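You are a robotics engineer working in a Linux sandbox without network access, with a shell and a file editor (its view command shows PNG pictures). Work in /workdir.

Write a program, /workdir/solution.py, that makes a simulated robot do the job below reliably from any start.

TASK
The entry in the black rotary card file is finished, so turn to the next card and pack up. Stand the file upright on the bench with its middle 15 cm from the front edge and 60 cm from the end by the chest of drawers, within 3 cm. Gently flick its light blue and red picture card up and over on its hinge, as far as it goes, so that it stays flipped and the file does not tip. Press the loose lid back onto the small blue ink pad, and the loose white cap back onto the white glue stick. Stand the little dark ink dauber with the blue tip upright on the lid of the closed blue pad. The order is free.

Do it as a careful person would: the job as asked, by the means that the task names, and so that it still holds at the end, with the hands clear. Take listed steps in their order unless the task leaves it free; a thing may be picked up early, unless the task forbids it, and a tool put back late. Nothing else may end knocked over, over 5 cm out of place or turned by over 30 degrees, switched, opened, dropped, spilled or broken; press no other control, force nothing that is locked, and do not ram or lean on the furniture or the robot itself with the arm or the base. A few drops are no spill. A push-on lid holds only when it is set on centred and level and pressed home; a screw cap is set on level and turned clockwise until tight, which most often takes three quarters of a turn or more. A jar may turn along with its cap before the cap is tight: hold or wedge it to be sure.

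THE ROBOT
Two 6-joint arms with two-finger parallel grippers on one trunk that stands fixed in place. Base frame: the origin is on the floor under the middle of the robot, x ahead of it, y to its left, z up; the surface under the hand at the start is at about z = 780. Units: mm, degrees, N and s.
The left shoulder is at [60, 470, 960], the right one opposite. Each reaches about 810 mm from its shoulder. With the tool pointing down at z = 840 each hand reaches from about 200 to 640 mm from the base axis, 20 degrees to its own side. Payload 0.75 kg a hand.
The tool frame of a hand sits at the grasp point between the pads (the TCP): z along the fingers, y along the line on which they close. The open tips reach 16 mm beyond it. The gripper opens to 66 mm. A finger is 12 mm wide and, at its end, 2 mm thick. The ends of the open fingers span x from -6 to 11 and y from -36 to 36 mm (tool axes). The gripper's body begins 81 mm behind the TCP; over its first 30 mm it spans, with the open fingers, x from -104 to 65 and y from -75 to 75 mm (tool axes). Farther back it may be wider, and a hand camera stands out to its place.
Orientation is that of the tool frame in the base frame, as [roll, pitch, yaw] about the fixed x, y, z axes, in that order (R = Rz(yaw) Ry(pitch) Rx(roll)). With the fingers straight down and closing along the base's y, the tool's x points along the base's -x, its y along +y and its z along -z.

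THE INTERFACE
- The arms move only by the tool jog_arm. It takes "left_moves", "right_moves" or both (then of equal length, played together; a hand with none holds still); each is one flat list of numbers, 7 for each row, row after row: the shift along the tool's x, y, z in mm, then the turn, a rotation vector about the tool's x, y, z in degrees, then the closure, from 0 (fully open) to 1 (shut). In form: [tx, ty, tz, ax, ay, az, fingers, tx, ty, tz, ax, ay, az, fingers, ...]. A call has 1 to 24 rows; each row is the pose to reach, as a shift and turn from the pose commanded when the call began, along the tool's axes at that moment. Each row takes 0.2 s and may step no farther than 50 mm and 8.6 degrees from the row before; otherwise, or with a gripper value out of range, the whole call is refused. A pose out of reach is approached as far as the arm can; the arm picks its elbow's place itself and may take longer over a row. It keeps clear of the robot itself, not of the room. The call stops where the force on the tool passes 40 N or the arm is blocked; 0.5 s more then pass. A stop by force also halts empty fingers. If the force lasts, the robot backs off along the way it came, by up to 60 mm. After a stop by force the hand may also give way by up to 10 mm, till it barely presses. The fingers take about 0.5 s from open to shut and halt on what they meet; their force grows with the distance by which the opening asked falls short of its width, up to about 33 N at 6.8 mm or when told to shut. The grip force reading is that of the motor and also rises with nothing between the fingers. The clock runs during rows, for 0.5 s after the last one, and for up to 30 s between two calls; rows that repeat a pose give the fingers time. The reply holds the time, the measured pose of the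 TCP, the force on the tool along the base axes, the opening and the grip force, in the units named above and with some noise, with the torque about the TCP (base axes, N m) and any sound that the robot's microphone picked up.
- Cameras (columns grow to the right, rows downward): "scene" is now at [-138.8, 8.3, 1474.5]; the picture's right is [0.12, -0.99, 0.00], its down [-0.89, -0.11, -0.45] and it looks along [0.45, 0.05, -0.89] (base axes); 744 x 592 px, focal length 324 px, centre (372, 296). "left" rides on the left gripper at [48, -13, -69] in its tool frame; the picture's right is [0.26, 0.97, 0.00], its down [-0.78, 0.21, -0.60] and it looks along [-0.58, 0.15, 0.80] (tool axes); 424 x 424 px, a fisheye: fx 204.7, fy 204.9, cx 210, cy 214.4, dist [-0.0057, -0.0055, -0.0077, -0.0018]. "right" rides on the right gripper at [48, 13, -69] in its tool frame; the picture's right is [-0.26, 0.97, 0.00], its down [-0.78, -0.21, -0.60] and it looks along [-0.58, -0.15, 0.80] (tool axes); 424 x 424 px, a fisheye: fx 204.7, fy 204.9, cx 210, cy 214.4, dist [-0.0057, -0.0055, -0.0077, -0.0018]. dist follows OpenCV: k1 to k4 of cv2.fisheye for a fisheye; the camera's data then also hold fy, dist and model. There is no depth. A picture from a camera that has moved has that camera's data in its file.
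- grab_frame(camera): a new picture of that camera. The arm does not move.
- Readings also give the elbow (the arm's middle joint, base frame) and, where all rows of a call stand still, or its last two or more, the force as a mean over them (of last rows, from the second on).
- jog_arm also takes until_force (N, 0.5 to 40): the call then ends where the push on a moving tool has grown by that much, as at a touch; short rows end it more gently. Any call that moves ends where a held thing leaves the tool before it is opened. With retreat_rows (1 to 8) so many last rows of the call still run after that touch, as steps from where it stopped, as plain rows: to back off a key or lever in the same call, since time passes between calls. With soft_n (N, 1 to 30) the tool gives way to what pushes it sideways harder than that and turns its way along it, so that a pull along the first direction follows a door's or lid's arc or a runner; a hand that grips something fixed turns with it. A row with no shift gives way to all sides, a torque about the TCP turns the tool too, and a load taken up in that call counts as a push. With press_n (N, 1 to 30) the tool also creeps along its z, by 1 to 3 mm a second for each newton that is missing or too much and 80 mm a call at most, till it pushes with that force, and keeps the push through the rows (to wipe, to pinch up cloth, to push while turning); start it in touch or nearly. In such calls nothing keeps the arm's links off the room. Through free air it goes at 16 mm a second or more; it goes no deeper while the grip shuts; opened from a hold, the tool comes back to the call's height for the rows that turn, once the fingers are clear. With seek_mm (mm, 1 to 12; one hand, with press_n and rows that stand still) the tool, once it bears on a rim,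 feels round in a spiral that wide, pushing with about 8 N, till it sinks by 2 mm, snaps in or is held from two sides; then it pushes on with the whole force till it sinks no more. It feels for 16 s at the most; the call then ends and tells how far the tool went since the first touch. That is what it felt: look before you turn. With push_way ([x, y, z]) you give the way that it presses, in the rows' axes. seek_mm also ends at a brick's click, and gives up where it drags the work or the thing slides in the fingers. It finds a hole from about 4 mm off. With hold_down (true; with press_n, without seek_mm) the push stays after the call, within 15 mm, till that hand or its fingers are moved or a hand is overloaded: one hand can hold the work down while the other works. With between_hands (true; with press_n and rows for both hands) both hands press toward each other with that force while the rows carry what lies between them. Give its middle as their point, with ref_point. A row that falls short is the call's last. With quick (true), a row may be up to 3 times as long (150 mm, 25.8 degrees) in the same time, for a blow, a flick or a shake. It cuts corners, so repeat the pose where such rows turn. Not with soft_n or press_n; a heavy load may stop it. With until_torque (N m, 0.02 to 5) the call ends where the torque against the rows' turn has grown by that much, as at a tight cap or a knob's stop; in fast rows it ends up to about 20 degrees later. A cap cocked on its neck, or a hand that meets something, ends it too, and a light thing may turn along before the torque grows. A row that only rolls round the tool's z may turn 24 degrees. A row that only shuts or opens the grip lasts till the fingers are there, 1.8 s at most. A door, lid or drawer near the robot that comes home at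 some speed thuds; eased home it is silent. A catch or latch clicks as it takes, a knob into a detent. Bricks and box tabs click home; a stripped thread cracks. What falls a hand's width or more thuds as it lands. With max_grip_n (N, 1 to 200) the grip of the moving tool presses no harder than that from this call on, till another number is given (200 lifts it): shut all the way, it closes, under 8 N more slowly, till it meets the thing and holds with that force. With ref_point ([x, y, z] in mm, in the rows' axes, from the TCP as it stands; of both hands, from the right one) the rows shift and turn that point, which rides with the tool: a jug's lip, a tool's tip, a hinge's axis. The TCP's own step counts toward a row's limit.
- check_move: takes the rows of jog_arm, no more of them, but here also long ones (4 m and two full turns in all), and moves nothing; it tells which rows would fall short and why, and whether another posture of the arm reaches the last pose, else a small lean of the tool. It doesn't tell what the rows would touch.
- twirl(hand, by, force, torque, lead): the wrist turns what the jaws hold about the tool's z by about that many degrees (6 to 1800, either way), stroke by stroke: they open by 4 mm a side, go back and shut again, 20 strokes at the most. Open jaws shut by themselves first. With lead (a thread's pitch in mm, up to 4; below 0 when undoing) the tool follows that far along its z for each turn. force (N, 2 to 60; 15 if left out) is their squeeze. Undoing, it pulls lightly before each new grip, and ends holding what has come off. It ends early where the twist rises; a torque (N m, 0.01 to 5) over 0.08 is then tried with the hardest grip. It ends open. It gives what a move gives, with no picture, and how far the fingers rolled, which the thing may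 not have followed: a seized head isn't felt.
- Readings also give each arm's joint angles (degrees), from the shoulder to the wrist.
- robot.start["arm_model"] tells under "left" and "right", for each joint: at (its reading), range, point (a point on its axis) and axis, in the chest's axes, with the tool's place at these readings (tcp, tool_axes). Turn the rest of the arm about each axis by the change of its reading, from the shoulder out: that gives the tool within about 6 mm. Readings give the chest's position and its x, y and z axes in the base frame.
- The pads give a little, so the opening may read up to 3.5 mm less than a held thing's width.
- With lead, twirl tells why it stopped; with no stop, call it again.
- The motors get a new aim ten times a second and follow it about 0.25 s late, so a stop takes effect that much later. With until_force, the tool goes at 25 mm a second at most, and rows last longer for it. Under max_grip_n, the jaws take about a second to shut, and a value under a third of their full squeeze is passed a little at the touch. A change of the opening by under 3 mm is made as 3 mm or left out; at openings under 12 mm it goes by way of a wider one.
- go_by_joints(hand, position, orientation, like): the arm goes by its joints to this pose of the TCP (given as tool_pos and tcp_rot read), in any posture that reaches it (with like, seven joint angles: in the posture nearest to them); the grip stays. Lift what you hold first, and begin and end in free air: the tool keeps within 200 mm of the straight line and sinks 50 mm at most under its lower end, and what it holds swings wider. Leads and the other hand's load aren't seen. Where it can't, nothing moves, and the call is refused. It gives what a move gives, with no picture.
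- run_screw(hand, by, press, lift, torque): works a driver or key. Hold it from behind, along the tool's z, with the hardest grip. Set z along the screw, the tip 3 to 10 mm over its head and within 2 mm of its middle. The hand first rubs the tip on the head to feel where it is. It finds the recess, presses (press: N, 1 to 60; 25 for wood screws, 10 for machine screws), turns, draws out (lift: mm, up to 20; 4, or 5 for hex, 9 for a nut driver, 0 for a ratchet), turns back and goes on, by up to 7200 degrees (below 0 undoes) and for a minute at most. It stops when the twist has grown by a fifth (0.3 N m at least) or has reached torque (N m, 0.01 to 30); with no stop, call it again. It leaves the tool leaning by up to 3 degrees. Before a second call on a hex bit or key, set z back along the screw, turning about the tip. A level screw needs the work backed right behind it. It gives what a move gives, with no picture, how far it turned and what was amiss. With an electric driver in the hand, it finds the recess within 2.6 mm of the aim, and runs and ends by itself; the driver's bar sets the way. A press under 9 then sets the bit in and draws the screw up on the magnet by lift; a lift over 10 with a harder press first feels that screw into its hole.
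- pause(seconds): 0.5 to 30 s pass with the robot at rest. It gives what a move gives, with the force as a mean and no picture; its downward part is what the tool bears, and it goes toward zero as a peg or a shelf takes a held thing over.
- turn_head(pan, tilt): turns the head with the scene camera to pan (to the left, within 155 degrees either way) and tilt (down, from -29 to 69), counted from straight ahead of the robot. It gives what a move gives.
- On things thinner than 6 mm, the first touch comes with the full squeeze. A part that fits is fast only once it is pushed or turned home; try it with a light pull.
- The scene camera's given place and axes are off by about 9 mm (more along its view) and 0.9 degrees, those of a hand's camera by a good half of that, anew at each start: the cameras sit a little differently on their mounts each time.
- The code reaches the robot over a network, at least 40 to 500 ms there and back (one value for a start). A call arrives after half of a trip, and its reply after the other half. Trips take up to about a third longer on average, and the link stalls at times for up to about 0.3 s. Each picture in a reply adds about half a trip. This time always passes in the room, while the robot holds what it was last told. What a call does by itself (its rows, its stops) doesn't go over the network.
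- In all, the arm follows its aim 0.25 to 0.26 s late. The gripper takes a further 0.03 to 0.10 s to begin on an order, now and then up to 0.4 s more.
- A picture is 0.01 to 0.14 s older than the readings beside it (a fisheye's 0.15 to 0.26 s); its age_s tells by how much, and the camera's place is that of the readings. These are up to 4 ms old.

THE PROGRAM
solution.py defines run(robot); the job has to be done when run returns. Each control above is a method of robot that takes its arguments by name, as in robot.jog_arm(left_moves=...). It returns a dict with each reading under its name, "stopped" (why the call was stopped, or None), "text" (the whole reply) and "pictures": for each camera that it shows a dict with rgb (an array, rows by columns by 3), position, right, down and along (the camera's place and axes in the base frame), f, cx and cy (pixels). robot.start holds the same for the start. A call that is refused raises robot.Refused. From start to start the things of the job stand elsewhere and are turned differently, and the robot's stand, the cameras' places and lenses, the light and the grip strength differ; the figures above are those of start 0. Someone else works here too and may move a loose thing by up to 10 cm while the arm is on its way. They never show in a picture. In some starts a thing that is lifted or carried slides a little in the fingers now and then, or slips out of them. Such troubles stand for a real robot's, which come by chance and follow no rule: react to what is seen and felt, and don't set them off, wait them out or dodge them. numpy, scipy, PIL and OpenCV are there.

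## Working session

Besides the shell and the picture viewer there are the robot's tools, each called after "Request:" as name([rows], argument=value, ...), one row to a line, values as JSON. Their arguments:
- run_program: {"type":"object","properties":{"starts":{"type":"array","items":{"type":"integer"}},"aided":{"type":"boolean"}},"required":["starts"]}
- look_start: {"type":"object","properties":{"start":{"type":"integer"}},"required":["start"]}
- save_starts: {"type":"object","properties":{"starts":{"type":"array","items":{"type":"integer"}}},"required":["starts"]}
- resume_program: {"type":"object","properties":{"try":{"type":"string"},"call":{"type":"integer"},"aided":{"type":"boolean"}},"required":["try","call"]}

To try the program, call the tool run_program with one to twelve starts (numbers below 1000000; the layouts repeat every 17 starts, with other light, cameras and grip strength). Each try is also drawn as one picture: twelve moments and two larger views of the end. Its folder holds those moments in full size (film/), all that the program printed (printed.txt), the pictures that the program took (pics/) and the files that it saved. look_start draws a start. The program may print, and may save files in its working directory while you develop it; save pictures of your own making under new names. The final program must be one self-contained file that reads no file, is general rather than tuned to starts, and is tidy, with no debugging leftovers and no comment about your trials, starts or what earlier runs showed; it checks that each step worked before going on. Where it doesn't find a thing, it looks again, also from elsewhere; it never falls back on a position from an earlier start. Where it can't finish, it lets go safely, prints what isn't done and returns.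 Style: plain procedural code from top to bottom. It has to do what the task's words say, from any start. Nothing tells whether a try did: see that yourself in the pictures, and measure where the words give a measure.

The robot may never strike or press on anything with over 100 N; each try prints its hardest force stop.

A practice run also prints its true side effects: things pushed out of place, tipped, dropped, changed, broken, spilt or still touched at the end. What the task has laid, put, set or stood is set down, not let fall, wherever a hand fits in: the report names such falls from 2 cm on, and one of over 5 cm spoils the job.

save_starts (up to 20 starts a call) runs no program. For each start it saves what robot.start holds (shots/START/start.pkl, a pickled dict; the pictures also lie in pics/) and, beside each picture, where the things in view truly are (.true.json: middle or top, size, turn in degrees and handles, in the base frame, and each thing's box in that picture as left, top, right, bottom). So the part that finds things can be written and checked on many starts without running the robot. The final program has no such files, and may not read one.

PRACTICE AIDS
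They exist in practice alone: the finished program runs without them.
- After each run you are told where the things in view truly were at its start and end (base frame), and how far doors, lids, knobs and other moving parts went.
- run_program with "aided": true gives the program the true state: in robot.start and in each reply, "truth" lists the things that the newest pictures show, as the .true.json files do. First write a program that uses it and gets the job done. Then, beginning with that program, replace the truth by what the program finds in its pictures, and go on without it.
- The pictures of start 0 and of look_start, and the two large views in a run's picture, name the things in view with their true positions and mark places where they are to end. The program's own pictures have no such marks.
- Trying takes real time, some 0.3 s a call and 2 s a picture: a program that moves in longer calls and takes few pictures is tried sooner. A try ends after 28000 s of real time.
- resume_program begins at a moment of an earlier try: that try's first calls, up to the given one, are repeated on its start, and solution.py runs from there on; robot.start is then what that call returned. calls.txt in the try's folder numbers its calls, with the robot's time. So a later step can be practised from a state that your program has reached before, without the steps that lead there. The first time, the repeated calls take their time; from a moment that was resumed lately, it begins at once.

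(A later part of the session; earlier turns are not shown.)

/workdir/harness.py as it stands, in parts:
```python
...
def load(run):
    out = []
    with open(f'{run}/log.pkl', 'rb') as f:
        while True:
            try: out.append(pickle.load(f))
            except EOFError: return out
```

```bash
cd /workdir; ls; ls p runs v | head -120; cat p/a_base.py
```

```text
__pycache__
a.txt
b.txt
dev.py
fitk.py
harness.py
kin.py
mont.py
p
pics
runs
sfm.py
shots
solution.py
start0
t1.py
t10.py
t11.py
t12.py
t13.py
t14.py
t15.py
t16.py
t17.py
t2.py
t3.py
t4.py
t5.py
t6.py
t7.py
t8.py
t9.py
v
xl.py
zoom.py
p:
a_base.py
b_cam.py
c_survey.py

runs:
002_start0
003_start10
004_start20
004_start23
004_start25
004_start32
005_start20
005_start23
005_start25
006_start20
006_start23
007_start17
007_start18
007_start19
007_start20
007_start21
007_start22
007_start23
007_start24
007_start25
007_start26
007_start27
007_start28

v:
a.png
b.png
c.png
import numpy as np
import cv2
from scipy.spatial.transform import Rotation

BENCH = 780.0
UP = np.array([0.0, 0.0, 1.0])
SIDE = {'left': 1, 'right': -1}
LOW = np.array([-170.0, -100, 14, -140, 16, -168])
HIGH = np.array([170.0, 68, 165, 140, 122, 168])

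W = {}


class Trouble(Exception):
    """A step did not work out."""


# ---------------------------------------------------------------- geometry

def turn(vector):
    return cv2.Rodrigues(np.radians(np.asarray(vector, float)))[0]


def rotvec(R):
    return Rotation.from_matrix(R).as_rotvec(degrees=True)


def rz(a):
    c, s = np.cos(np.radians(a)), np.sin(np.radians(a))
    return np.array([[c, -s, 0], [s, c, 0], [0, 0, 1.0]])


def ry(a):
    c, s = np.cos(np.radians(a)), np.sin(np.radians(a))
    return np.array([[c, 0, s], [0, 1.0, 0], [-s, 0, c]])


def heading(a):
    return rz(a)[:, 0]


def bearing(v):
    return np.degrees(np.arctan2(v[1], v[0]))


def wrap(a, period=360):
    return (a + period / 2) % period - period / 2


def norm(v):
    return np.linalg.norm(v, axis=-1)


def pointing(yaw, tilt=0):
    """Tool axes with the camera behind the fingers as seen along yaw, and the fingers leaning that way by tilt."""
    return rz(yaw) @ ry(180 - tilt)


# ---------------------------------------------------------------- the arms

def forward(h, q):
    """TCP, tool axes, and each joint's axis and a point on it."""
    a = W[h]
    base = rz(q[0])
    elbow = a['shoulder'] + a['links'][0] * (base @ ry(q[1] + a['crank']))[:, 2]
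    forearm = base @ ry(q[1] + q[2])
    wrist = elbow + a['links'][1] * forearm[:, 2]
    rolled = forearm @ rz(q[3])
    R = rolled @ ry(q[4]) @ rz(q[5])
    axes = np.array([UP, base[:, 1], base[:, 1], forearm[:, 2], rolled[:, 1], R[:, 2]])
    points = np.array([a['shoulder'], a['shoulder'], elbow, wrist, wrist, wrist])
    return wrist + a['links'][2] * R[:, 2], R, axes, points


def inverse(h, p, R):
    """Joint angles for a pose, or None where it is out of the range that is used here."""
    a = W[h]
    upper, fore, hand = a['links']
    w = p - hand * R[:, 2] - a['shoulder']
    r, d = np.hypot(w[0], w[1]), norm(w)
    if not 150 < d < upper + fore - 8:
        return None
    lean = np.arctan2(r, w[2]) - np.arccos((upper ** 2 + d * d - fore ** 2) / (2 * upper * d))
    slope = np.degrees(np.arctan2(r - upper * np.sin(lean), w[2] - upper * np.cos(lean)))
    lean = np.degrees(lean) - a['crank']
    M = (rz(bearing(w)) @ ry(slope)).T @ R
    q = np.array([bearing(w), lean, slope - lean, bearing(M[:2, 2]),
                  np.degrees(np.arccos(np.clip(M[2, 2], -1, 1))), bearing([-M[2, 0], M[2, 1]])])
    return q if np.all(q > LOW) and np.all(q < HIGH) else None


def jacobian(p, axes, points):
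    """Shift (mm) and turn (degrees) of a point on the tool for one degree of each joint."""
    return np.vstack([np.radians(np.cross(axes, p - points)).T, axes.T])


def take_readings(reply):
    W['reply'] = reply
    for h, s in SIDE.items():
        q = np.array(reply[h + '_joint angles'], float)[[0, 1, 3, 4, 5, 6]] * [-s, 1, 1, -s, 1, -s]
        p, R, axes, points = forward(h, q)
        read = Rotation.from_euler('xyz', reply[h + '_tcp_rot'], degrees=True).as_matrix()
        weight = np.repeat([0.4, 1.0], 3)
        J = jacobian(p, axes, points) * weight[:, None]
        miss = np.r_[reply[h + '_tool_pos'] - p, rotvec(read @ R.T)] * weight
        W[h]['q'] = q + np.linalg.solve(J.T @ J + np.eye(6), J.T @ miss)
        W[h]['width'] = float(reply[h + '_width'])


def set_up(robot):
    W.clear()
    W.update(robot=robot, things={})
    for h, s in SIDE.items():
        model = robot.start['arm_model'][h]
        at = np.array(model['point'], float) + robot.start['chest position']
        tcp = np.array(model['tcp'], float) + robot.start['chest position']
        upper = at[3] - at[1]
        W[h] = dict(
            shoulder=at[1], links=(norm(upper), norm(at[5] - at[3]), norm(tcp - at[5])),
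            crank=np.degrees(np.arctan2(np.dot(np.cross(UP, upper), model['axis'][1]), upper[2])) - model['at'][1],
            error=np.zeros(13), grip=0.0, held=None, views=[], matches=[], tips=[],
            lag=np.zeros((6, 2)), lag_spread=np.array([np.diag([0.1, 0.06]) ** 2] * 6))
        p = np.array(robot.start[h + '_tool_pos'], float)
        R = Rotation.from_euler('xyz', robot.start[h + '_tcp_rot'], degrees=True).as_matrix()
        picture = robot.start['pictures'][h]
        W[h]['mount'] = (picture['position'] - p) @ R, R.T @ picture_axes(picture)
    take_readings(robot.start)


def tool(h, q=None):
    """True pose of the tool for joint readings, by the calibration so far."""
    a = W[h]
    p, R = forward(h, (a['q'] if q is None else q) + a['error'][:6])[:2]
    return p + a['error'][12] * UP, R


def joints_for(h, p, R):
    """Joint readings at which the tool truly has this pose, or None."""
    q = inverse(h, p - W[h]['error'][12] * UP, R)
    return None if q is None else q - W[h]['error'][:6]


def lead(h, q, way):
    """How far the command must lie from a joint angle to bring the joint there, against weight and friction."""
    p, R, axes, points = forward(h, q)
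    out = (np.array([points[2], points[3], p - 120 * R[:, 2]]) - points[0]) @ heading(q[0])
    load = out @ [0.0074, 0.0034, 0.0059]
    sag = np.array([0, -0.22 - 0.2 * load, -0.37, 0, -0.12, 0])
    band = np.array([0.09, 0.45 + 0.1 * load, 0.33, 0.05, 0.12, 0.06])
    return sag + W[h]['lag'][:, 0] + way * (band + W[h]['lag'][:, 1])


def send(h, commands, grips, **options):
    """Play joint commands as rows of jog_arm."""
    a = W[h]
    poses = []
    p0, R0 = a['command']
    for q, grip in zip(commands, grips):
        p, R = forward(h, q)[:2]
        w = rotvec(R0.T @ R)
        n = int(max(norm(p - p0) / 48, norm(w) / 8.3)) + 1
        poses += [(p0 + (p - p0) * k / n, R0 @ turn(w * k / n), grip) for k in range(1, n + 1)]
        p0, R0 = p, R
    for first in range(0, len(poses), 24):
        p0, R0 = a['command']
        rows = [np.r_[(p - p0) @ R0, rotvec(R0.T @ R), grip] for p, R, grip in poses[first:first + 24]]
        reply = W['robot'].jog_arm(**{h + '_moves': np.ravel(rows).tolist()}, **options)
        take_readings(reply)
        *a['command'], a['grip'] = poses[first:first + 24][-1]
        if reply['stopped']:
            a['aim'] = a['q'] + lead(h, a['q'], 0)
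            a['command'], a['lost'] = forward(h, a['aim'])[:2], True
            raise Trouble('the %s arm was stopped: %s' % (h, reply['stopped']))
    a['aim'] = commands[-1]


def follow(h, path, grip=None, learn=True):
    """Move along joint readings, one for each row, with the friction made up for; then ease off so that nothing creeps."""
    a = W[h]
    before, last, way, commands = a['q'], a['q'], np.zeros(6), []
    idle = np.abs(np.array(path) - before).max(0) < 0.04
    for q in path:
        way = np.where(~idle & (np.abs(q - last) > 0.004), np.sign(q - last), way)
        commands.append(q + lead(h, q, way))
        last = q
    commands += commands[-1:] * 2 + [last + lead(h, last, way * [1, 0.3, 0.5, 1, 1, 1])]
    send(h, commands, [a['grip'] if grip is None else grip] * len(commands))
    travel = np.abs(a['q'] - before)
    for j in np.flatnonzero(~idle & learn):
        P, H = a['lag_spread'][j], np.array([1, way[j]])
        P += np.diag([0.02 + 0.08 * min(travel.max() / 25, 1), 0.02]) ** 2
        gain = P @ H / (H @ P @ H + (0.16 + 0.15 * min(travel[j] / 15, 1)) ** 2)
        a['lag'][j] += gain * (last[j] - a['q'][j])
        P -= np.outer(gain, H @ P)
    a['lag'][:, 1] = np.clip(a['lag'][:, 1], [-0.05, -0.2, -0.15, -0.05, -0.1, -0.05], [0.1, 0.4, 0.3, 0.1, 0.15, 0.1])


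def eased(n):
    """Fractions of a way, row by row, with a soft start and a softer end."""
    t = np.arange(1, n + 1) / n
    return t * t * (6 - 8 * t + 3 * t * t)


def straight(h, start, end, step):
    """Joint readings along a straight way between two poses, or None where it cannot be followed."""
    (p0, R0), (p1, R1) = start, end
    w = rotvec(R1 @ R0.T)
    n = int(1.8 * max(norm(p1 - p0) / step, norm(w) / min(7, step / 3))) + 1
    path = [joints_for(h, p0 + (p1 - p0) * t, turn(w * t) @ R0) for t in np.r_[0, eased(n)]]
    if any(q is None for q in path) or np.abs(np.diff(path, axis=0)).max() > 25:
        return None
    return path[1:]


def move(h, p, R=None, step=30, within=None, **options):
    """Go straight to a true pose; with within (mm), creep on till the tool is that near."""
    R = tool(h)[1] if R is None else R
    for _ in range(6):
        path = straight(h, tool(h), (p, R), step)
        if path is None:
            raise Trouble('the %s hand cannot reach %s' % (h, np.round(p)))
        follow(h, path, **options)
        at, axes = tool(h)
        if within is None or (norm(at - p) < within and norm(rotvec(axes @ R.T)) < 0.5 + within / 2):
            return


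def swing(h, q, **options):
    """Go to joint readings by the joints."""
    q0 = W[h]['q']
    (p0, R0), (p1, R1) = tool(h), tool(h, q)
    n = int(1.8 * max(norm(p1 - p0) / 42, norm(rotvec(R1 @ R0.T)) / 7.5, np.abs(q - q0).max() / 9)) + 1
    follow(h, [q0 + (q - q0) * t for t in eased(n)], **options)


def anchor(h, q):
    """Go to joint readings by an absolute command, after which the commanded pose is known."""
    a = W[h]
    a['aim'] = q + lead(h, q, 0)
    a['command'] = p, R = forward(h, a['aim'])[:2]
    s = SIDE[h]
    take_readings(W['robot'].go_by_joints(
        hand=h, position=p.tolist(), orientation=Rotation.from_matrix(R).as_euler('xyz', degrees=True).tolist(),
        like=np.insert(q * [-s, 1, 1, -s, 1, -s], 2, 0).tolist()))
    a['lost'] = False
```

```bash
cd /workdir; cat p/b_cam.py; cat p/c_survey.py; cat harness.py; cat t11.py; cat solution.py; cat mont.py
```

```text
# ---------------------------------------------------------------- cameras

def picture_axes(picture):
    return Rotation.from_matrix(np.array([picture[k] for k in ('right', 'down', 'along')], float).T).as_matrix()


def as_view(h, picture):
    view = {k: picture[k] for k in ('rgb', 'f', 'cx', 'cy')}
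    view.update(hand=h, fy=picture.get('fy', picture['f']), dist=picture.get('dist') if h in SIDE else None)
    if h in SIDE:
        a = W[h]
        p, R, axes, points = forward(h, a['q'])
        p = p + R @ a['mount'][0]
        moved = np.r_[picture['position'] - p, rotvec(picture_axes(picture) @ (R @ a['mount'][1]).T)]
        moved = np.linalg.lstsq(jacobian(p, axes, points), moved, rcond=1e-3)[0]
        view.update(q=a['q'] + 0.7 * moved, width=a['width'], slip=np.zeros(6))
        a['q'] = a['q'] + moved
    else:
        view['pose'] = np.array(picture['position'], float), picture_axes(picture)
    return view


def seat(arm, error):
    """Place and axes of a hand's camera in the tool's frame."""
    return arm['mount'][0] + error[:3], turn(error[3:]) @ arm['mount'][1]


def camera(view):
    """Place and axes of the camera when the picture was taken."""
    if 'pose' in view:
        return view['pose']
    a = W[view['hand']]
    p, R = tool(view['hand'], view['q'])
    at, axes = seat(a, a['error'][6:12])
    return p + R @ at + view['slip'][:3], turn(view['slip'][3:]) @ R @ axes


def bent(view, angle):
    k, t = view['dist'], angle * angle
    return angle * (1 + t * (k[0] + t * (k[1] + t * (k[2] + t * k[3]))))


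def pixels(view, d):
    """Pixels of directions given in the camera's axes."""
    if view['dist'] is None:
        scale = 1 / np.maximum(d[..., 2], 1e-3)
    else:
        r = np.hypot(d[..., 0], d[..., 1]) + 1e-6
        scale = bent(view, np.minimum(np.arctan2(r, d[..., 2]), 1.35)) / r
    return np.stack([view['cx'] + view['f'] * d[..., 0] * scale, view['cy'] + view['fy'] * d[..., 1] * scale], -1)


def project(view, points, pose=None):
    p, R = camera(view) if pose is None else pose
    return pixels(view, (points - p) @ R)


def rays(view, u):
    """Directions of pixels in the camera's axes."""
    x = (np.asarray(u, float) - [view['cx'], view['cy']]) / [view['f'], view['fy']]
    r = norm(x)[..., None] + 1e-9
    table = np.linspace(0, 1.35, 200)
    angle = np.arctan(r) if view['dist'] is None else np.interp(r, bent(view, table), table)
    return np.concatenate([x / r * np.sin(angle), np.cos(angle)], -1)


def sample(image, u, outside=0):
    flat = np.asarray(u, np.float32).reshape(-1, u.shape[-2], 2)
    got = cv2.remap(image, flat, None, cv2.INTER_LINEAR, borderValue=[outside] * 4)
    return got.reshape(u.shape[:-1] + image.shape[2:])


def blur(image, sigma):
    return cv2.GaussianBlur(image, (0, 0), sigma)


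def grid(box, step, z):
    x, y = np.meshgrid(np.arange(box[0], box[1], step), np.arange(box[2], box[3], step), indexing='ij')
    return np.stack([x, y, np.full(x.shape, z)], -1).astype(np.float32)


def in_lens(view):
    rows, columns = view['rgb'].shape[:2]
    mask = np.full((rows, columns), view['dist'] is None, np.uint8)
    return cv2.circle(mask, (int(view['cx']), int(view['cy'])), min(rows, columns) // 2 - 4, 1, -1) > 0


def wood_mask(view):
    rgb = blur(view['rgb'].astype(np.float32), 0.8) + 2
    red, yellow = np.log(rgb[..., 0] / rgb[..., 1]), np.log(rgb[..., 1] / rgb[..., 2])
    likely = (yellow > 0.25) & (rgb[..., 0] > 70) & (red > 0.05)
    if likely.sum() < 500:
        return np.zeros(red.shape, np.uint8)
    mask = ((np.abs(red - np.median(red[likely])) < 0.25) & (yellow > 0.6 * np.median(yellow[likely]))
            & (rgb[..., 0] > 0.3 * np.median(rgb[likely, 0])) & in_lens(view))
    return cv2.erode(mask.astype(np.uint8), np.ones((5, 5), np.uint8))


# ---------------------------------------------------------------- calibration of a hand and its camera

ERROR_SPREAD = np.array([0.3, 1, 1, 3, 2, 4, 4, 4, 4, 0.6, 0.6, 0.6, 3])


def grain(view, box):
    """The bench's grain as seen from above at 1 mm a pixel, and where it is seen well."""
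    if 'wood' not in view:
        view['wood'] = wood_mask(view)
    p, R = camera(view)
    d = grid(box, 1, BENCH) - p.astype(np.float32)
    u = pixels(view, d @ R.astype(np.float32))
    rgb = view['rgb'].astype(np.float32)
    shade = sample(np.log(rgb[..., 1] + 0.5 * rgb[..., 2] + 8), u)
    good = sample(view['wood'].astype(np.float32), u) * ((d * d).sum(-1) < -d[..., 2] * view['f'] * 2.8)
    near = blur(good, 1.1)
    band = blur(shade * good, 1.1) / (near + 1e-4) - blur(shade * good, 4) / (blur(good, 4) + 1e-4)
    good = near > 0.97
    limit = 5 * np.median(np.abs(band[good])) if good.any() else 1
    return np.clip(band * good / limit, -1, 1).astype(np.float32), good


def match_grain(one, two, reach):
    """Rays of two views that meet the same bit of grain, each pair with its weight in the bench's plane."""
    spots = np.array([camera(v)[0] for v in (one, two)])
    span = 1.9 * (spots[:, 2] - BENCH)
    free = W['free']
    box = [max(free[0], *(spots[:, 0] - span)), min(free[1], *(spots[:, 0] + span)),
           max(free[2], *(spots[:, 1] - span)), min(free[3], *(spots[:, 1] + span))]
    size, found = 32, []
    if min(box[1] - box[0], box[3] - box[2]) < size + 2 * reach + 4:
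        return None
    (A, good_a), (B, good_b) = grain(one, box), grain(two, box)
    far = np.hypot(*np.mgrid[-reach:reach + 1, -reach:reach + 1]) / reach
    for i in range(reach, A.shape[0] - size - reach, 24):
        for j in range(reach, A.shape[1] - size - reach, 24):
            here = np.s_[i:i + size, j:j + size]
            if good_a[here].mean() < 0.8 or good_b[here].mean() < 0.8:
                continue
            score = cv2.matchTemplate(B[i - reach:i + size + reach, j - reach:j + size + reach], A[here], cv2.TM_CCOEFF_NORMED)
            di, dj = np.array(np.unravel_index(np.argmax(score - 0.1 * far ** 2), score.shape)) - reach
            if score[di + reach, dj + reach] < 0.6:
                continue
            there = np.s_[i + di:i + di + size, j + dj:j + dj + size]
            both = good_a[here] & good_b[there]
            a, b = A[here] / A[here][both].std(), B[there] / B[there][both].std()
            ga, gb = np.array(np.gradient(a))[:, both], np.array(np.gradient(b))[:, both]
            value, ways = np.linalg.eigh((ga @ gb.T + gb @ ga.T) / 2)
            value = np.where(value > 0.12 * value[1], value, 0)
            rest = (a - b)[both]
            shift = np.clip(ways.T @ (ga + gb) @ rest / 2 / (value + 1e-3) * (value > 0), -1, 1)
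            spread = np.sqrt(0.2 ** 2 + 40 * rest.var() / (np.maximum(value, 0) + 1e-3))
            middle = np.array([box[0] + i, box[2] + j]) + np.argwhere(both).mean(0)
            found.append((np.r_[middle, BENCH], np.r_[middle + [di, dj] + ways @ shift, BENCH], ways.T / spread[:, None]))
    if len(found) < 6:
        return None
    first, second, weight = map(np.array, zip(*found))
    return one, two, (first - spots[0]) @ camera(one)[1], (second - spots[1]) @ camera(two)[1], weight


def on_bench(pose, directions):
    """Where a camera's rays meet the bench, and how that changes with a shift and a turn of the camera."""
    p, R = pose
    d = directions @ R.T
    d *= (BENCH - p[2]) / d[:, 2:]
    shift = np.concatenate([np.tile(np.eye(3), (len(d), 1, 1)), np.radians(np.cross(d[:, None], np.eye(3)))], 2)
    return (p + d)[:, :2], shift[:, :2] - (d[:, :2] / d[:, 2:])[..., None] * shift[:, 2:]


def fit_errors(h, scales):
    """Fit the arm's joint offsets and the camera's seat to the matched grain and the fingers' outline."""
    a = W[h]
    views = list({id(v): v for match in a['matches'] for v in match[:2]}.values())
    spread = np.r_[ERROR_SPREAD, np.tile(np.repeat([0.2, 0.04], 3), len(views))]
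    for scale in scales:
        state = np.r_[a['error'], np.ravel([v['slip'] for v in views])]
        H, b, poses, moves = np.diag(spread ** -2), -state / spread ** 2, {}, {}
        for i, v in enumerate(views):
            _, R, axes, points = forward(h, v['q'] + a['error'][:6])
            poses[id(v)], M = camera(v), np.zeros((6, len(state)))
            M[:, :6] = jacobian(poses[id(v)][0], axes, points)
            M[:3, 6:9] = M[3:, 9:12] = R
            M[2, 12] = 1
            M[:, 13 + 6 * i:19 + 6 * i] = np.eye(6)
            moves[id(v)] = M
        for one, two, first, second, weight in a['matches']:
            (x, dx), (y, dy) = on_bench(poses[id(one)], first), on_bench(poses[id(two)], second)
            miss, J = np.einsum('nij,nj->ni', weight, x - y), weight @ np.concatenate([dx, -dy], 2)
            trust = 0.5 / (1 + (norm(miss) / scale) ** 2) ** (1 if scale > 4 else 2)
            M = np.vstack([moves[id(one)], moves[id(two)]])
            H += M.T @ np.einsum('n,nia,nib->ab', trust, J, J) @ M
            b -= M.T @ np.einsum('n,nia,ni->a', trust, J, miss)
        if a['tips']:
            found, firmness = a['tips']
            H[6:12, 6:12] += firmness
            b[6:12] += firmness @ (found - a['error'][6:12])
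        state += np.linalg.solve(H, b)
        a['error'] = state[:13]
        for v, slip in zip(views, state[13:].reshape(-1, 6)):
            v['slip'] = slip
    a['doubt'] = np.linalg.inv(H)[:13, :13]


# ---------------------------------------------------------------- fitting outlines to pictures

def find_edges(image, u, normals, reach, clear=None):
    """How far from each pixel, along its normal, the image rises most steeply, and how steeply."""
    steps = np.arange(-reach - 1.5, reach + 1.6, 0.5)
    line = u[:, None] + steps[:, None] * normals[:, None]
    along = normals[:, None, ::-1] * [1, -1]
    profile = np.mean([sample(image, line + k * along, np.nan) for k in (-1, 0, 1)], 0)
    rise = np.nan_to_num(profile[:, 4:] + profile[:, 3:-1] - profile[:, 1:-3] - profile[:, :-4]) / 2
    if clear is not None:
        rise *= sample(clear, line)[:, 2:-2] > 0.99
    peak = np.where((rise[:, 1:-1] >= rise[:, :-2]) & (rise[:, 1:-1] > rise[:, 2:]) & (rise[:, :-2] * rise[:, 2:] != 0), rise[:, 1:-1], 0)
    best = np.argmax(peak * (1 - 0.6 * (steps[3:-3] / reach) ** 2), 1)
    before, top, after = (rise[np.arange(len(u)), best + k] for k in range(3))
    return steps[best + 3] + 0.25 * (before - after) / np.minimum(before - 2 * top + after, -1e-6), peak[np.arange(len(u)), best]


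def fit_outline(x, spread, outline, pictures, reaches):
    """Move a model's parameters x till its edges lie on those of the pictures.

    outline(x, picture) gives the edge points as pixels, and for each a pixel a little way toward the side where
    picture['image'] should be higher. Returns x, its information matrix, and the share of points that found their edge.
    """
    x = np.array(x, float)
    start, spread, swell = x.copy(), np.r_[spread, 0.3], 0.0
    for reach in reaches:
        found = []
        for picture in pictures:
            u, normals, used = outline(x, picture, None)
            offset, rise = find_edges(picture['image'], u, normals, reach, picture.get('clear'))
            visible = np.ones(len(u), bool) if 'clear' not in picture else sample(picture['clear'], u)[...] > 0.99
            strength = np.clip(rise / picture['rise'], 0, 1) ** 2 * (rise > 0.25 * picture['rise'])
            found.append((picture, used, normals, u + offset[:, None] * normals, strength, visible))

        def misses(x):
            return np.concatenate([((outline(x, p, used)[0] - u) * n).sum(1) for p, used, n, u, _, _ in found])

        strength, visible = (np.concatenate([f[k] for f in found]) for k in (4, 5))
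        miss = misses(x)
        J = np.column_stack([(misses(x + 0.05 * e) - miss) / 0.05 for e in np.eye(len(x))] + [np.ones(len(miss))])
        miss, step, off = miss + swell, np.zeros(len(spread)), np.r_[x - start, swell]
        for scale in np.geomspace(reach / 1.5, max(0.5, reach / 6), 6):
            weight = strength / (1 + ((miss + J @ step) / scale) ** 2) ** 2
            H = J.T @ (J * weight[:, None])
            step = -np.linalg.solve(H + np.diag(spread ** -2), J.T @ (weight * miss) + off / spread ** 2)
        x, swell = x + step[:-1], swell + step[-1]
    fits = (np.abs(miss + J @ step) < 1) & (strength > 0.1)
    return x, np.linalg.inv(np.linalg.inv(H + np.diag(spread ** -2))[:-1, :-1]), fits.sum() / max(visible.sum(), 0.3 * len(fits))


def edge_pixels(view, pose, points, tangents):
    """Pixels of edge points, and normals that point to the left of the tangents as the camera sees them."""
    u = project(view, points, pose)
    t = project(view, points + 0.1 * tangents, pose) - u
    return u, t[:, ::-1] * [1, -1] / (norm(t)[:, None] + 1e-9)


def line_points(a, b, n):
    a, b = np.array(a, float), np.array(b, float)
    return np.linspace(a, b, n), np.tile((b - a) / norm(b - a), (n, 1))


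def finger_edges(width):
    """The straight edges that bound the fingers as the hand's camera sees them, in the tool's frame."""
    y, parts = width / 2 + 0.25, []
    for s in (-1, 1):
        for a, b, n in (([15.9, y + 19.6, -23.7], [8.25, y + 2.9, 14.3], 14), ([6.4, y, 16.3], [-0.5, y, 16.3], 6),
                        ([-2.7, y + 0.2, 14.3], [-20.0, y + 5.0, -33.7], 16)):
            points, tangents = line_points(np.multiply(a, [1, s, 1]), np.multiply(b, [1, s, 1]), n)
            parts.append((points, -s * tangents))
    return [np.vstack(part) for part in zip(*parts)]


def find_fingers(h, views):
    """Seat of the camera from the outline of the open fingers."""
    a = W[h]
    image = np.percentile([v['rgb'][..., 0] for v in views], 75, axis=0).astype(np.float32)
    edges = finger_edges(views[0]['width'])

    def outline(x, picture, used):
        return *edge_pixels(views[0], seat(a, x), *edges), None

    best = None
    for shift in np.vstack([np.zeros(3), 6 * np.eye(3), -6 * np.eye(3)]):
        fit = fit_outline(np.r_[shift, 0, 0, 0], [20, 20, 20, 3, 3, 3], outline, [dict(image=image, rise=25)], (22, 14, 8, 4, 2))
        if best is None or fit[2] > best[2]:
            best = fit
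        if best[2] > 0.9:
            break
    if best[2] > 0.7:
        a['tips'] = best[0], best[1] * 9
    return best[2] > 0.7


# ---------------------------------------------------------------- looking

def leaning(h, p, yaw, out=0):
    """Tool axes at p: fingers down and camera facing yaw, then leant away from the shoulder by out."""
    return turn(-out * heading(bearing(p - W[h]['shoulder']) + 90)) @ pointing(yaw)


def take_picture(h):
    view = as_view(h, W['robot'].grab_frame(camera=h)['pictures'][h])
    if h in SIDE:
        W[h]['views'].append(view)
    return view


def parking(h):
    return joints_for(h, np.array([300, 450 * SIDE[h], BENCH + 300]), pointing(0))


SURVEY = ((400, 440, 210, 0, 0), (460, 400, 180, -25, 0), (500, 330, 200, 15, 12), (390, 280, 160, 55, 0),
          (510, 200, 175, -5, 10), (400, 130, 190, -85, 0), (480, 50, 185, -30, 25))


def survey_poses(h):
    for x, y, height, yaw, out in SURVEY:
        p = np.array([x, y * SIDE[h], BENCH + height])
        yield joints_for(h, p, leaning(h, p, yaw * SIDE[h], out))
import pickle, time, numpy as np
class Log:
    def __init__(s, robot):
        s._r = robot; s.start = robot.start; s.Refused = robot.Refused
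        s._f = open('log.pkl', 'wb'); s._put('start', {}, robot.start); s.n = 0; s.last = robot.start
    def _put(s, name, kw, r):
        pickle.dump((name, kw, dict(r)), s._f); s._f.flush()
    def __getattr__(s, name):
        def call(**kw):
            r = getattr(s._r, name)(**kw); s.n += 1
            s._put(name, kw, r); s.last = r
            return r
        return call
def load(run):
    out = []
    with open(f'{run}/log.pkl', 'rb') as f:
        while True:
            try: out.append(pickle.load(f))
            except EOFError: return out
exec(open('p/a_base.py').read()); exec(open('p/b_cam.py').read())
from harness import load
import time,sys
np.set_printoptions(precision=2, suppress=True, linewidth=200,floatmode='fixed',sign=' ')
class Rb: pass
def replay(run):
    L=load(run); r=Rb(); r.start=L[0][2]; set_up(r); V={'left':[],'right':[],'scene':[]}; T={}
    for i,(n,k,x) in enumerate(L):
        if 'clock' in x: take_readings(x)
        for t in x.get('truth',[]): T[t['name']]=t
        if i:
          for h,c in x.get('pictures',{}).items(): v=as_view(h,c); v['i']=i; v['T']=dict(T); V[h].append(v)
    if 'bench front strip' in T:
        ox,oy=np.array(T['bench front strip']['top'][:2])-[360,280]; W['free']=[250+ox,630+ox,-530+oy,560+oy]
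    return V,T
def stats(h):
    E=np.concatenate([norm(np.einsum('nij,nj->ni',w,on_bench(o,f)[0]-on_bench(t,s)[0])) for o,t,f,s,w in W[h]['matches']])
    return len(E),np.percentile(E,[50,80,95])
if __name__=='__main__':
  for run in sys.argv[1:]:
    V,T=replay(run)
    for h in SIDE:
        a=W[h]; vs=[v for v in V[h] if v['width']>60]; t=time.time()
        for first in (0,8,16,24):
            a['error']=np.zeros(13); use=vs[first:first+8]
            for reach,scales in ((12,[30,15,8,4,3,2]),(8,[8,4,3,2]),(3,[3,2,2])):
                a['matches']=[m for i in range(8) for j in range(max(0,i-(1 if reach>10 else 3)),i) if (m:=match_grain(use[i],use[j],reach))]
                fit_errors(h,scales)
            print(run,h,a['error'],stats(h),round(time.time()-t,1))
        print('    sd',np.sqrt(np.diag(a['doubt'])))
import sys; sys.path.insert(0,'/workdir')
for f in ('a_base','b_cam','c_survey'): exec(open(f'/workdir/p/{f}.py').read())
from harness import Log
np.set_printoptions(precision=2, suppress=True, linewidth=200)
def run(robot):
    robot=Log(robot); set_up(robot); T={}
    def truth():
        for t in robot.last.get('truth',[]): T[t['name']]=t
    def pic(h): take_picture(h); truth()
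    for h in SIDE: anchor(h,parking(h))
    robot.turn_head(pan=0,tilt=54); pic('scene')
    for h in ('right','left'):
        for q in survey_poses(h): swing(h,q); pic(h)
        for name in (('glue stick','glue stick cap') if h=='right' else ('rotary card file','blue ink pad','blue ink dauber','blue ink pad lid')):
            for k,(dy,up) in enumerate(((-50,55),(35,40),(0,30))):
                if k==2 and name not in ('rotary card file','glue stick'): continue
                t=T[name]; c=np.array(t['centre']); c[2]=t['foot_top_z'][1]+up+8; rad=bearing(c-W[h]['shoulder']); yaw=rad+dy
                c=c+heading(yaw)*(25,5,-10)[k]
                if name!='glue stick':
                    for o in ('glue stick','rotary card file'):
                        if o!=name and norm((np.array(T[o]['centre'])-c)[:2])<175: c[2]=max(c[2],T[o]['foot_top_z'][1]+(35 if norm((np.array(T[o]['centre'])-c)[:2])<125 else -5))
                for out in (0,10,20,30,40,50):
                    q=joints_for(h,c,leaning(h,c,yaw,out))
                    if q is not None: break
                if q is None: continue
                if k==0:
                    p,R=tool(h)
                    if p[2]<930:
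                        q0=joints_for(h,np.r_[p[:2],935],R)
                        if q0 is not None: swing(h,q0)
                    q0=joints_for(h,np.r_[c[:2],max(c[2],935)],leaning(h,c,yaw,out))
                    if q0 is not None and c[2]<930: swing(h,q0)
                swing(h,q); pic(h); print(name,W[h]['q']-q,tool(h)[0]-c)
        p,R=tool(h); q0=joints_for(h,np.r_[p[:2],950],R)
        if q0 is not None: swing(h,q0)
        swing(h,parking(h))
import sys, cv2, numpy as np
def mont(files, out, cols=3, sc=1.5, labels=None):
    ims=[]
    for i,f in enumerate(files):
        im=cv2.imread(f) if isinstance(f,str) else f.copy()
        im=cv2.resize(im,None,fx=sc,fy=sc,interpolation=cv2.INTER_CUBIC)
        lab = labels[i] if labels else (f.split('/')[-1] if isinstance(f,str) else str(i))
        cv2.putText(im,lab,(5,18),0,0.55,(0,255,0),1,cv2.LINE_AA)
        ims.append(im)
    H=max(i.shape[0] for i in ims); W=max(i.shape[1] for i in ims)
    ims=[cv2.copyMakeBorder(i,0,H-i.shape[0],0,W-i.shape[1],0) for i in ims]
    while len(ims)%cols: ims.append(ims[0]*0)
    cv2.imwrite(out,np.vstack([np.hstack(ims[i:i+cols]) for i in range(0,len(ims),cols)]))
if __name__=='__main__':
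    mont(sys.argv[4:],sys.argv[1],int(sys.argv[2]),float(sys.argv[3]))
```

```bash
cd /workdir; ls runs/007_start23 runs/007_start23/film; python -c "
from harness import load
L=load('runs/007_start23')
for n,k,x in L[-3:]:
    print(n, {a:(b if a!='left_moves' else len(b)//7) for a,b in k.items()}); print(x.get('text','')[:900])
print(L[0][2]['truth'][0])
"; ls runs/007_start17/pics | grep png | tr '\n' ' '
```

```text
runs/007_start23:
calls.txt
film
film.png
log.pkl
pics
printed.txt
solution.py

runs/007_start23/film:
00_0s.png
01_6s.png
02_20s.png
03_25s.png
04_37s.png
05_48s.png
06_59s.png
07_73s.png
08_88s.png
09_93s.png
10_104s.png
11_111s.png
grab_frame {'camera': 'left'}
taken
jog_arm {'left_moves': 22}
clock: 109.7
left_tool_pos: [451.9, -125.2, 931.3]
left_tcp_rot: [147.8, 25.2, 67.6]
left_force: [13.9, -21.7, 2.3]
left_moment: [0.16, 0.2, -0.05]
left_width: 66.0
left_grip_force: 0.1
left_joint angles: [56.7, 57.2, 0.0, 30.5, -0.1, 52.3, -48.3]
left_elbow: [216.0, 232.1, 1072.1]
right_tool_pos: [298.9, -450.3, 1080.3]
right_tcp_rot: [-180.0, -0.1, 179.9]
right_force: [0.1, 0.0, -1.1]
right_moment: [-0.01, -0.02, 0.0]
right_width: 66.0
right_grip_force: 0.1
right_joint angles: [4.7, -22.4, 0.0, 108.6, 0.0, 94.0, 4.7]
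right_elbow: [0.9, -475.0, 1260.0]
left joints allow a turn about the tool's z of: [120.0, -220.0]
chest position: [0.0, 0.1, 960.0]
chest axes: [[1.0, 0.0, 0.0], [0.0, 1.0, 0.0], [0.0, 0.0, 1.0]]
head pan, tilt: [0.0, 54.1]
jog_arm {'left_moves': 4}
clock: 111.1
left_tool_pos: [450.6, -123.3, 918.6]
left_tcp_rot: [148.6, 24.8, 67.9]
left_force: [-15.6, 24.8, -5.4]
left_moment: [-0.28, -0.11, -0.05]
left_width: 66.0
left_grip_force: 0.0
left_joint angles: [56.6, 57.0, 0.0, 33.1, 0.0, 50.7, -48.4]
left_elbow: [215.9, 233.2, 1074.0]
right_tool_pos: [298.9, -450.3, 1080.3]
right_tcp_rot: [-180.0, -0.1, 179.9]
right_force: [0.6, 0.8, -0.3]
right_moment: [-0.01, -0.04, -0.02]
right_width: 66.0
right_grip_force: 0.1
right_joint angles: [4.7, -22.4, 0.0, 108.6, 0.0, 94.0, 4.7]
right_elbow: [0.9, -475.0, 1260.0]
left joints allow a turn about the tool's z of: [120.0, -220.0]
chest position: [0.0, 0.1, 960.0]
chest axes: [[1.0, 0.0, 0.0], [0.0, 1.0, 0.0], [0.0, 0.0, 1.0]]
head pan, tilt: [0.0, 54.1]
stops so far: 1, the hardest at 40 N
stopped in row 3 (left hand): the force on the tool passed its limit at 40 N (the readings are from after th
{'name': 'rotary card file', 'centre': [458.0, -100.0, 817.0], 'size': [91.0, 93.0, 77.0], 'yaw': 0.0, 'tilt': 0, 'foot_top_z': [778.0, 856.0]}
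000_left.png 000_right.png 000_scene.png 004_scene.png 006_right.png 008_right.png 011_right.png 014_right.png 016_right.png 019_right.png 021_right.png 024_right.png 027_right.png 029_right.png 034_right.png 037_right.png 042_left.png 044_left.png 047_left.png 049_left.png 052_left.png 055_left.png 057_left.png 061_left.png 064_left.png 066_left.png 070_left.png 073_left.png 078_left.png 081_left.png 087_left.png 090_left.png 
```

```bash
cd /workdir; python mont.py v/a.png 5 0.9 $(ls runs/007_start17/pics/*left.png | tail -16 | head -15)
```

```text
(no output)
```

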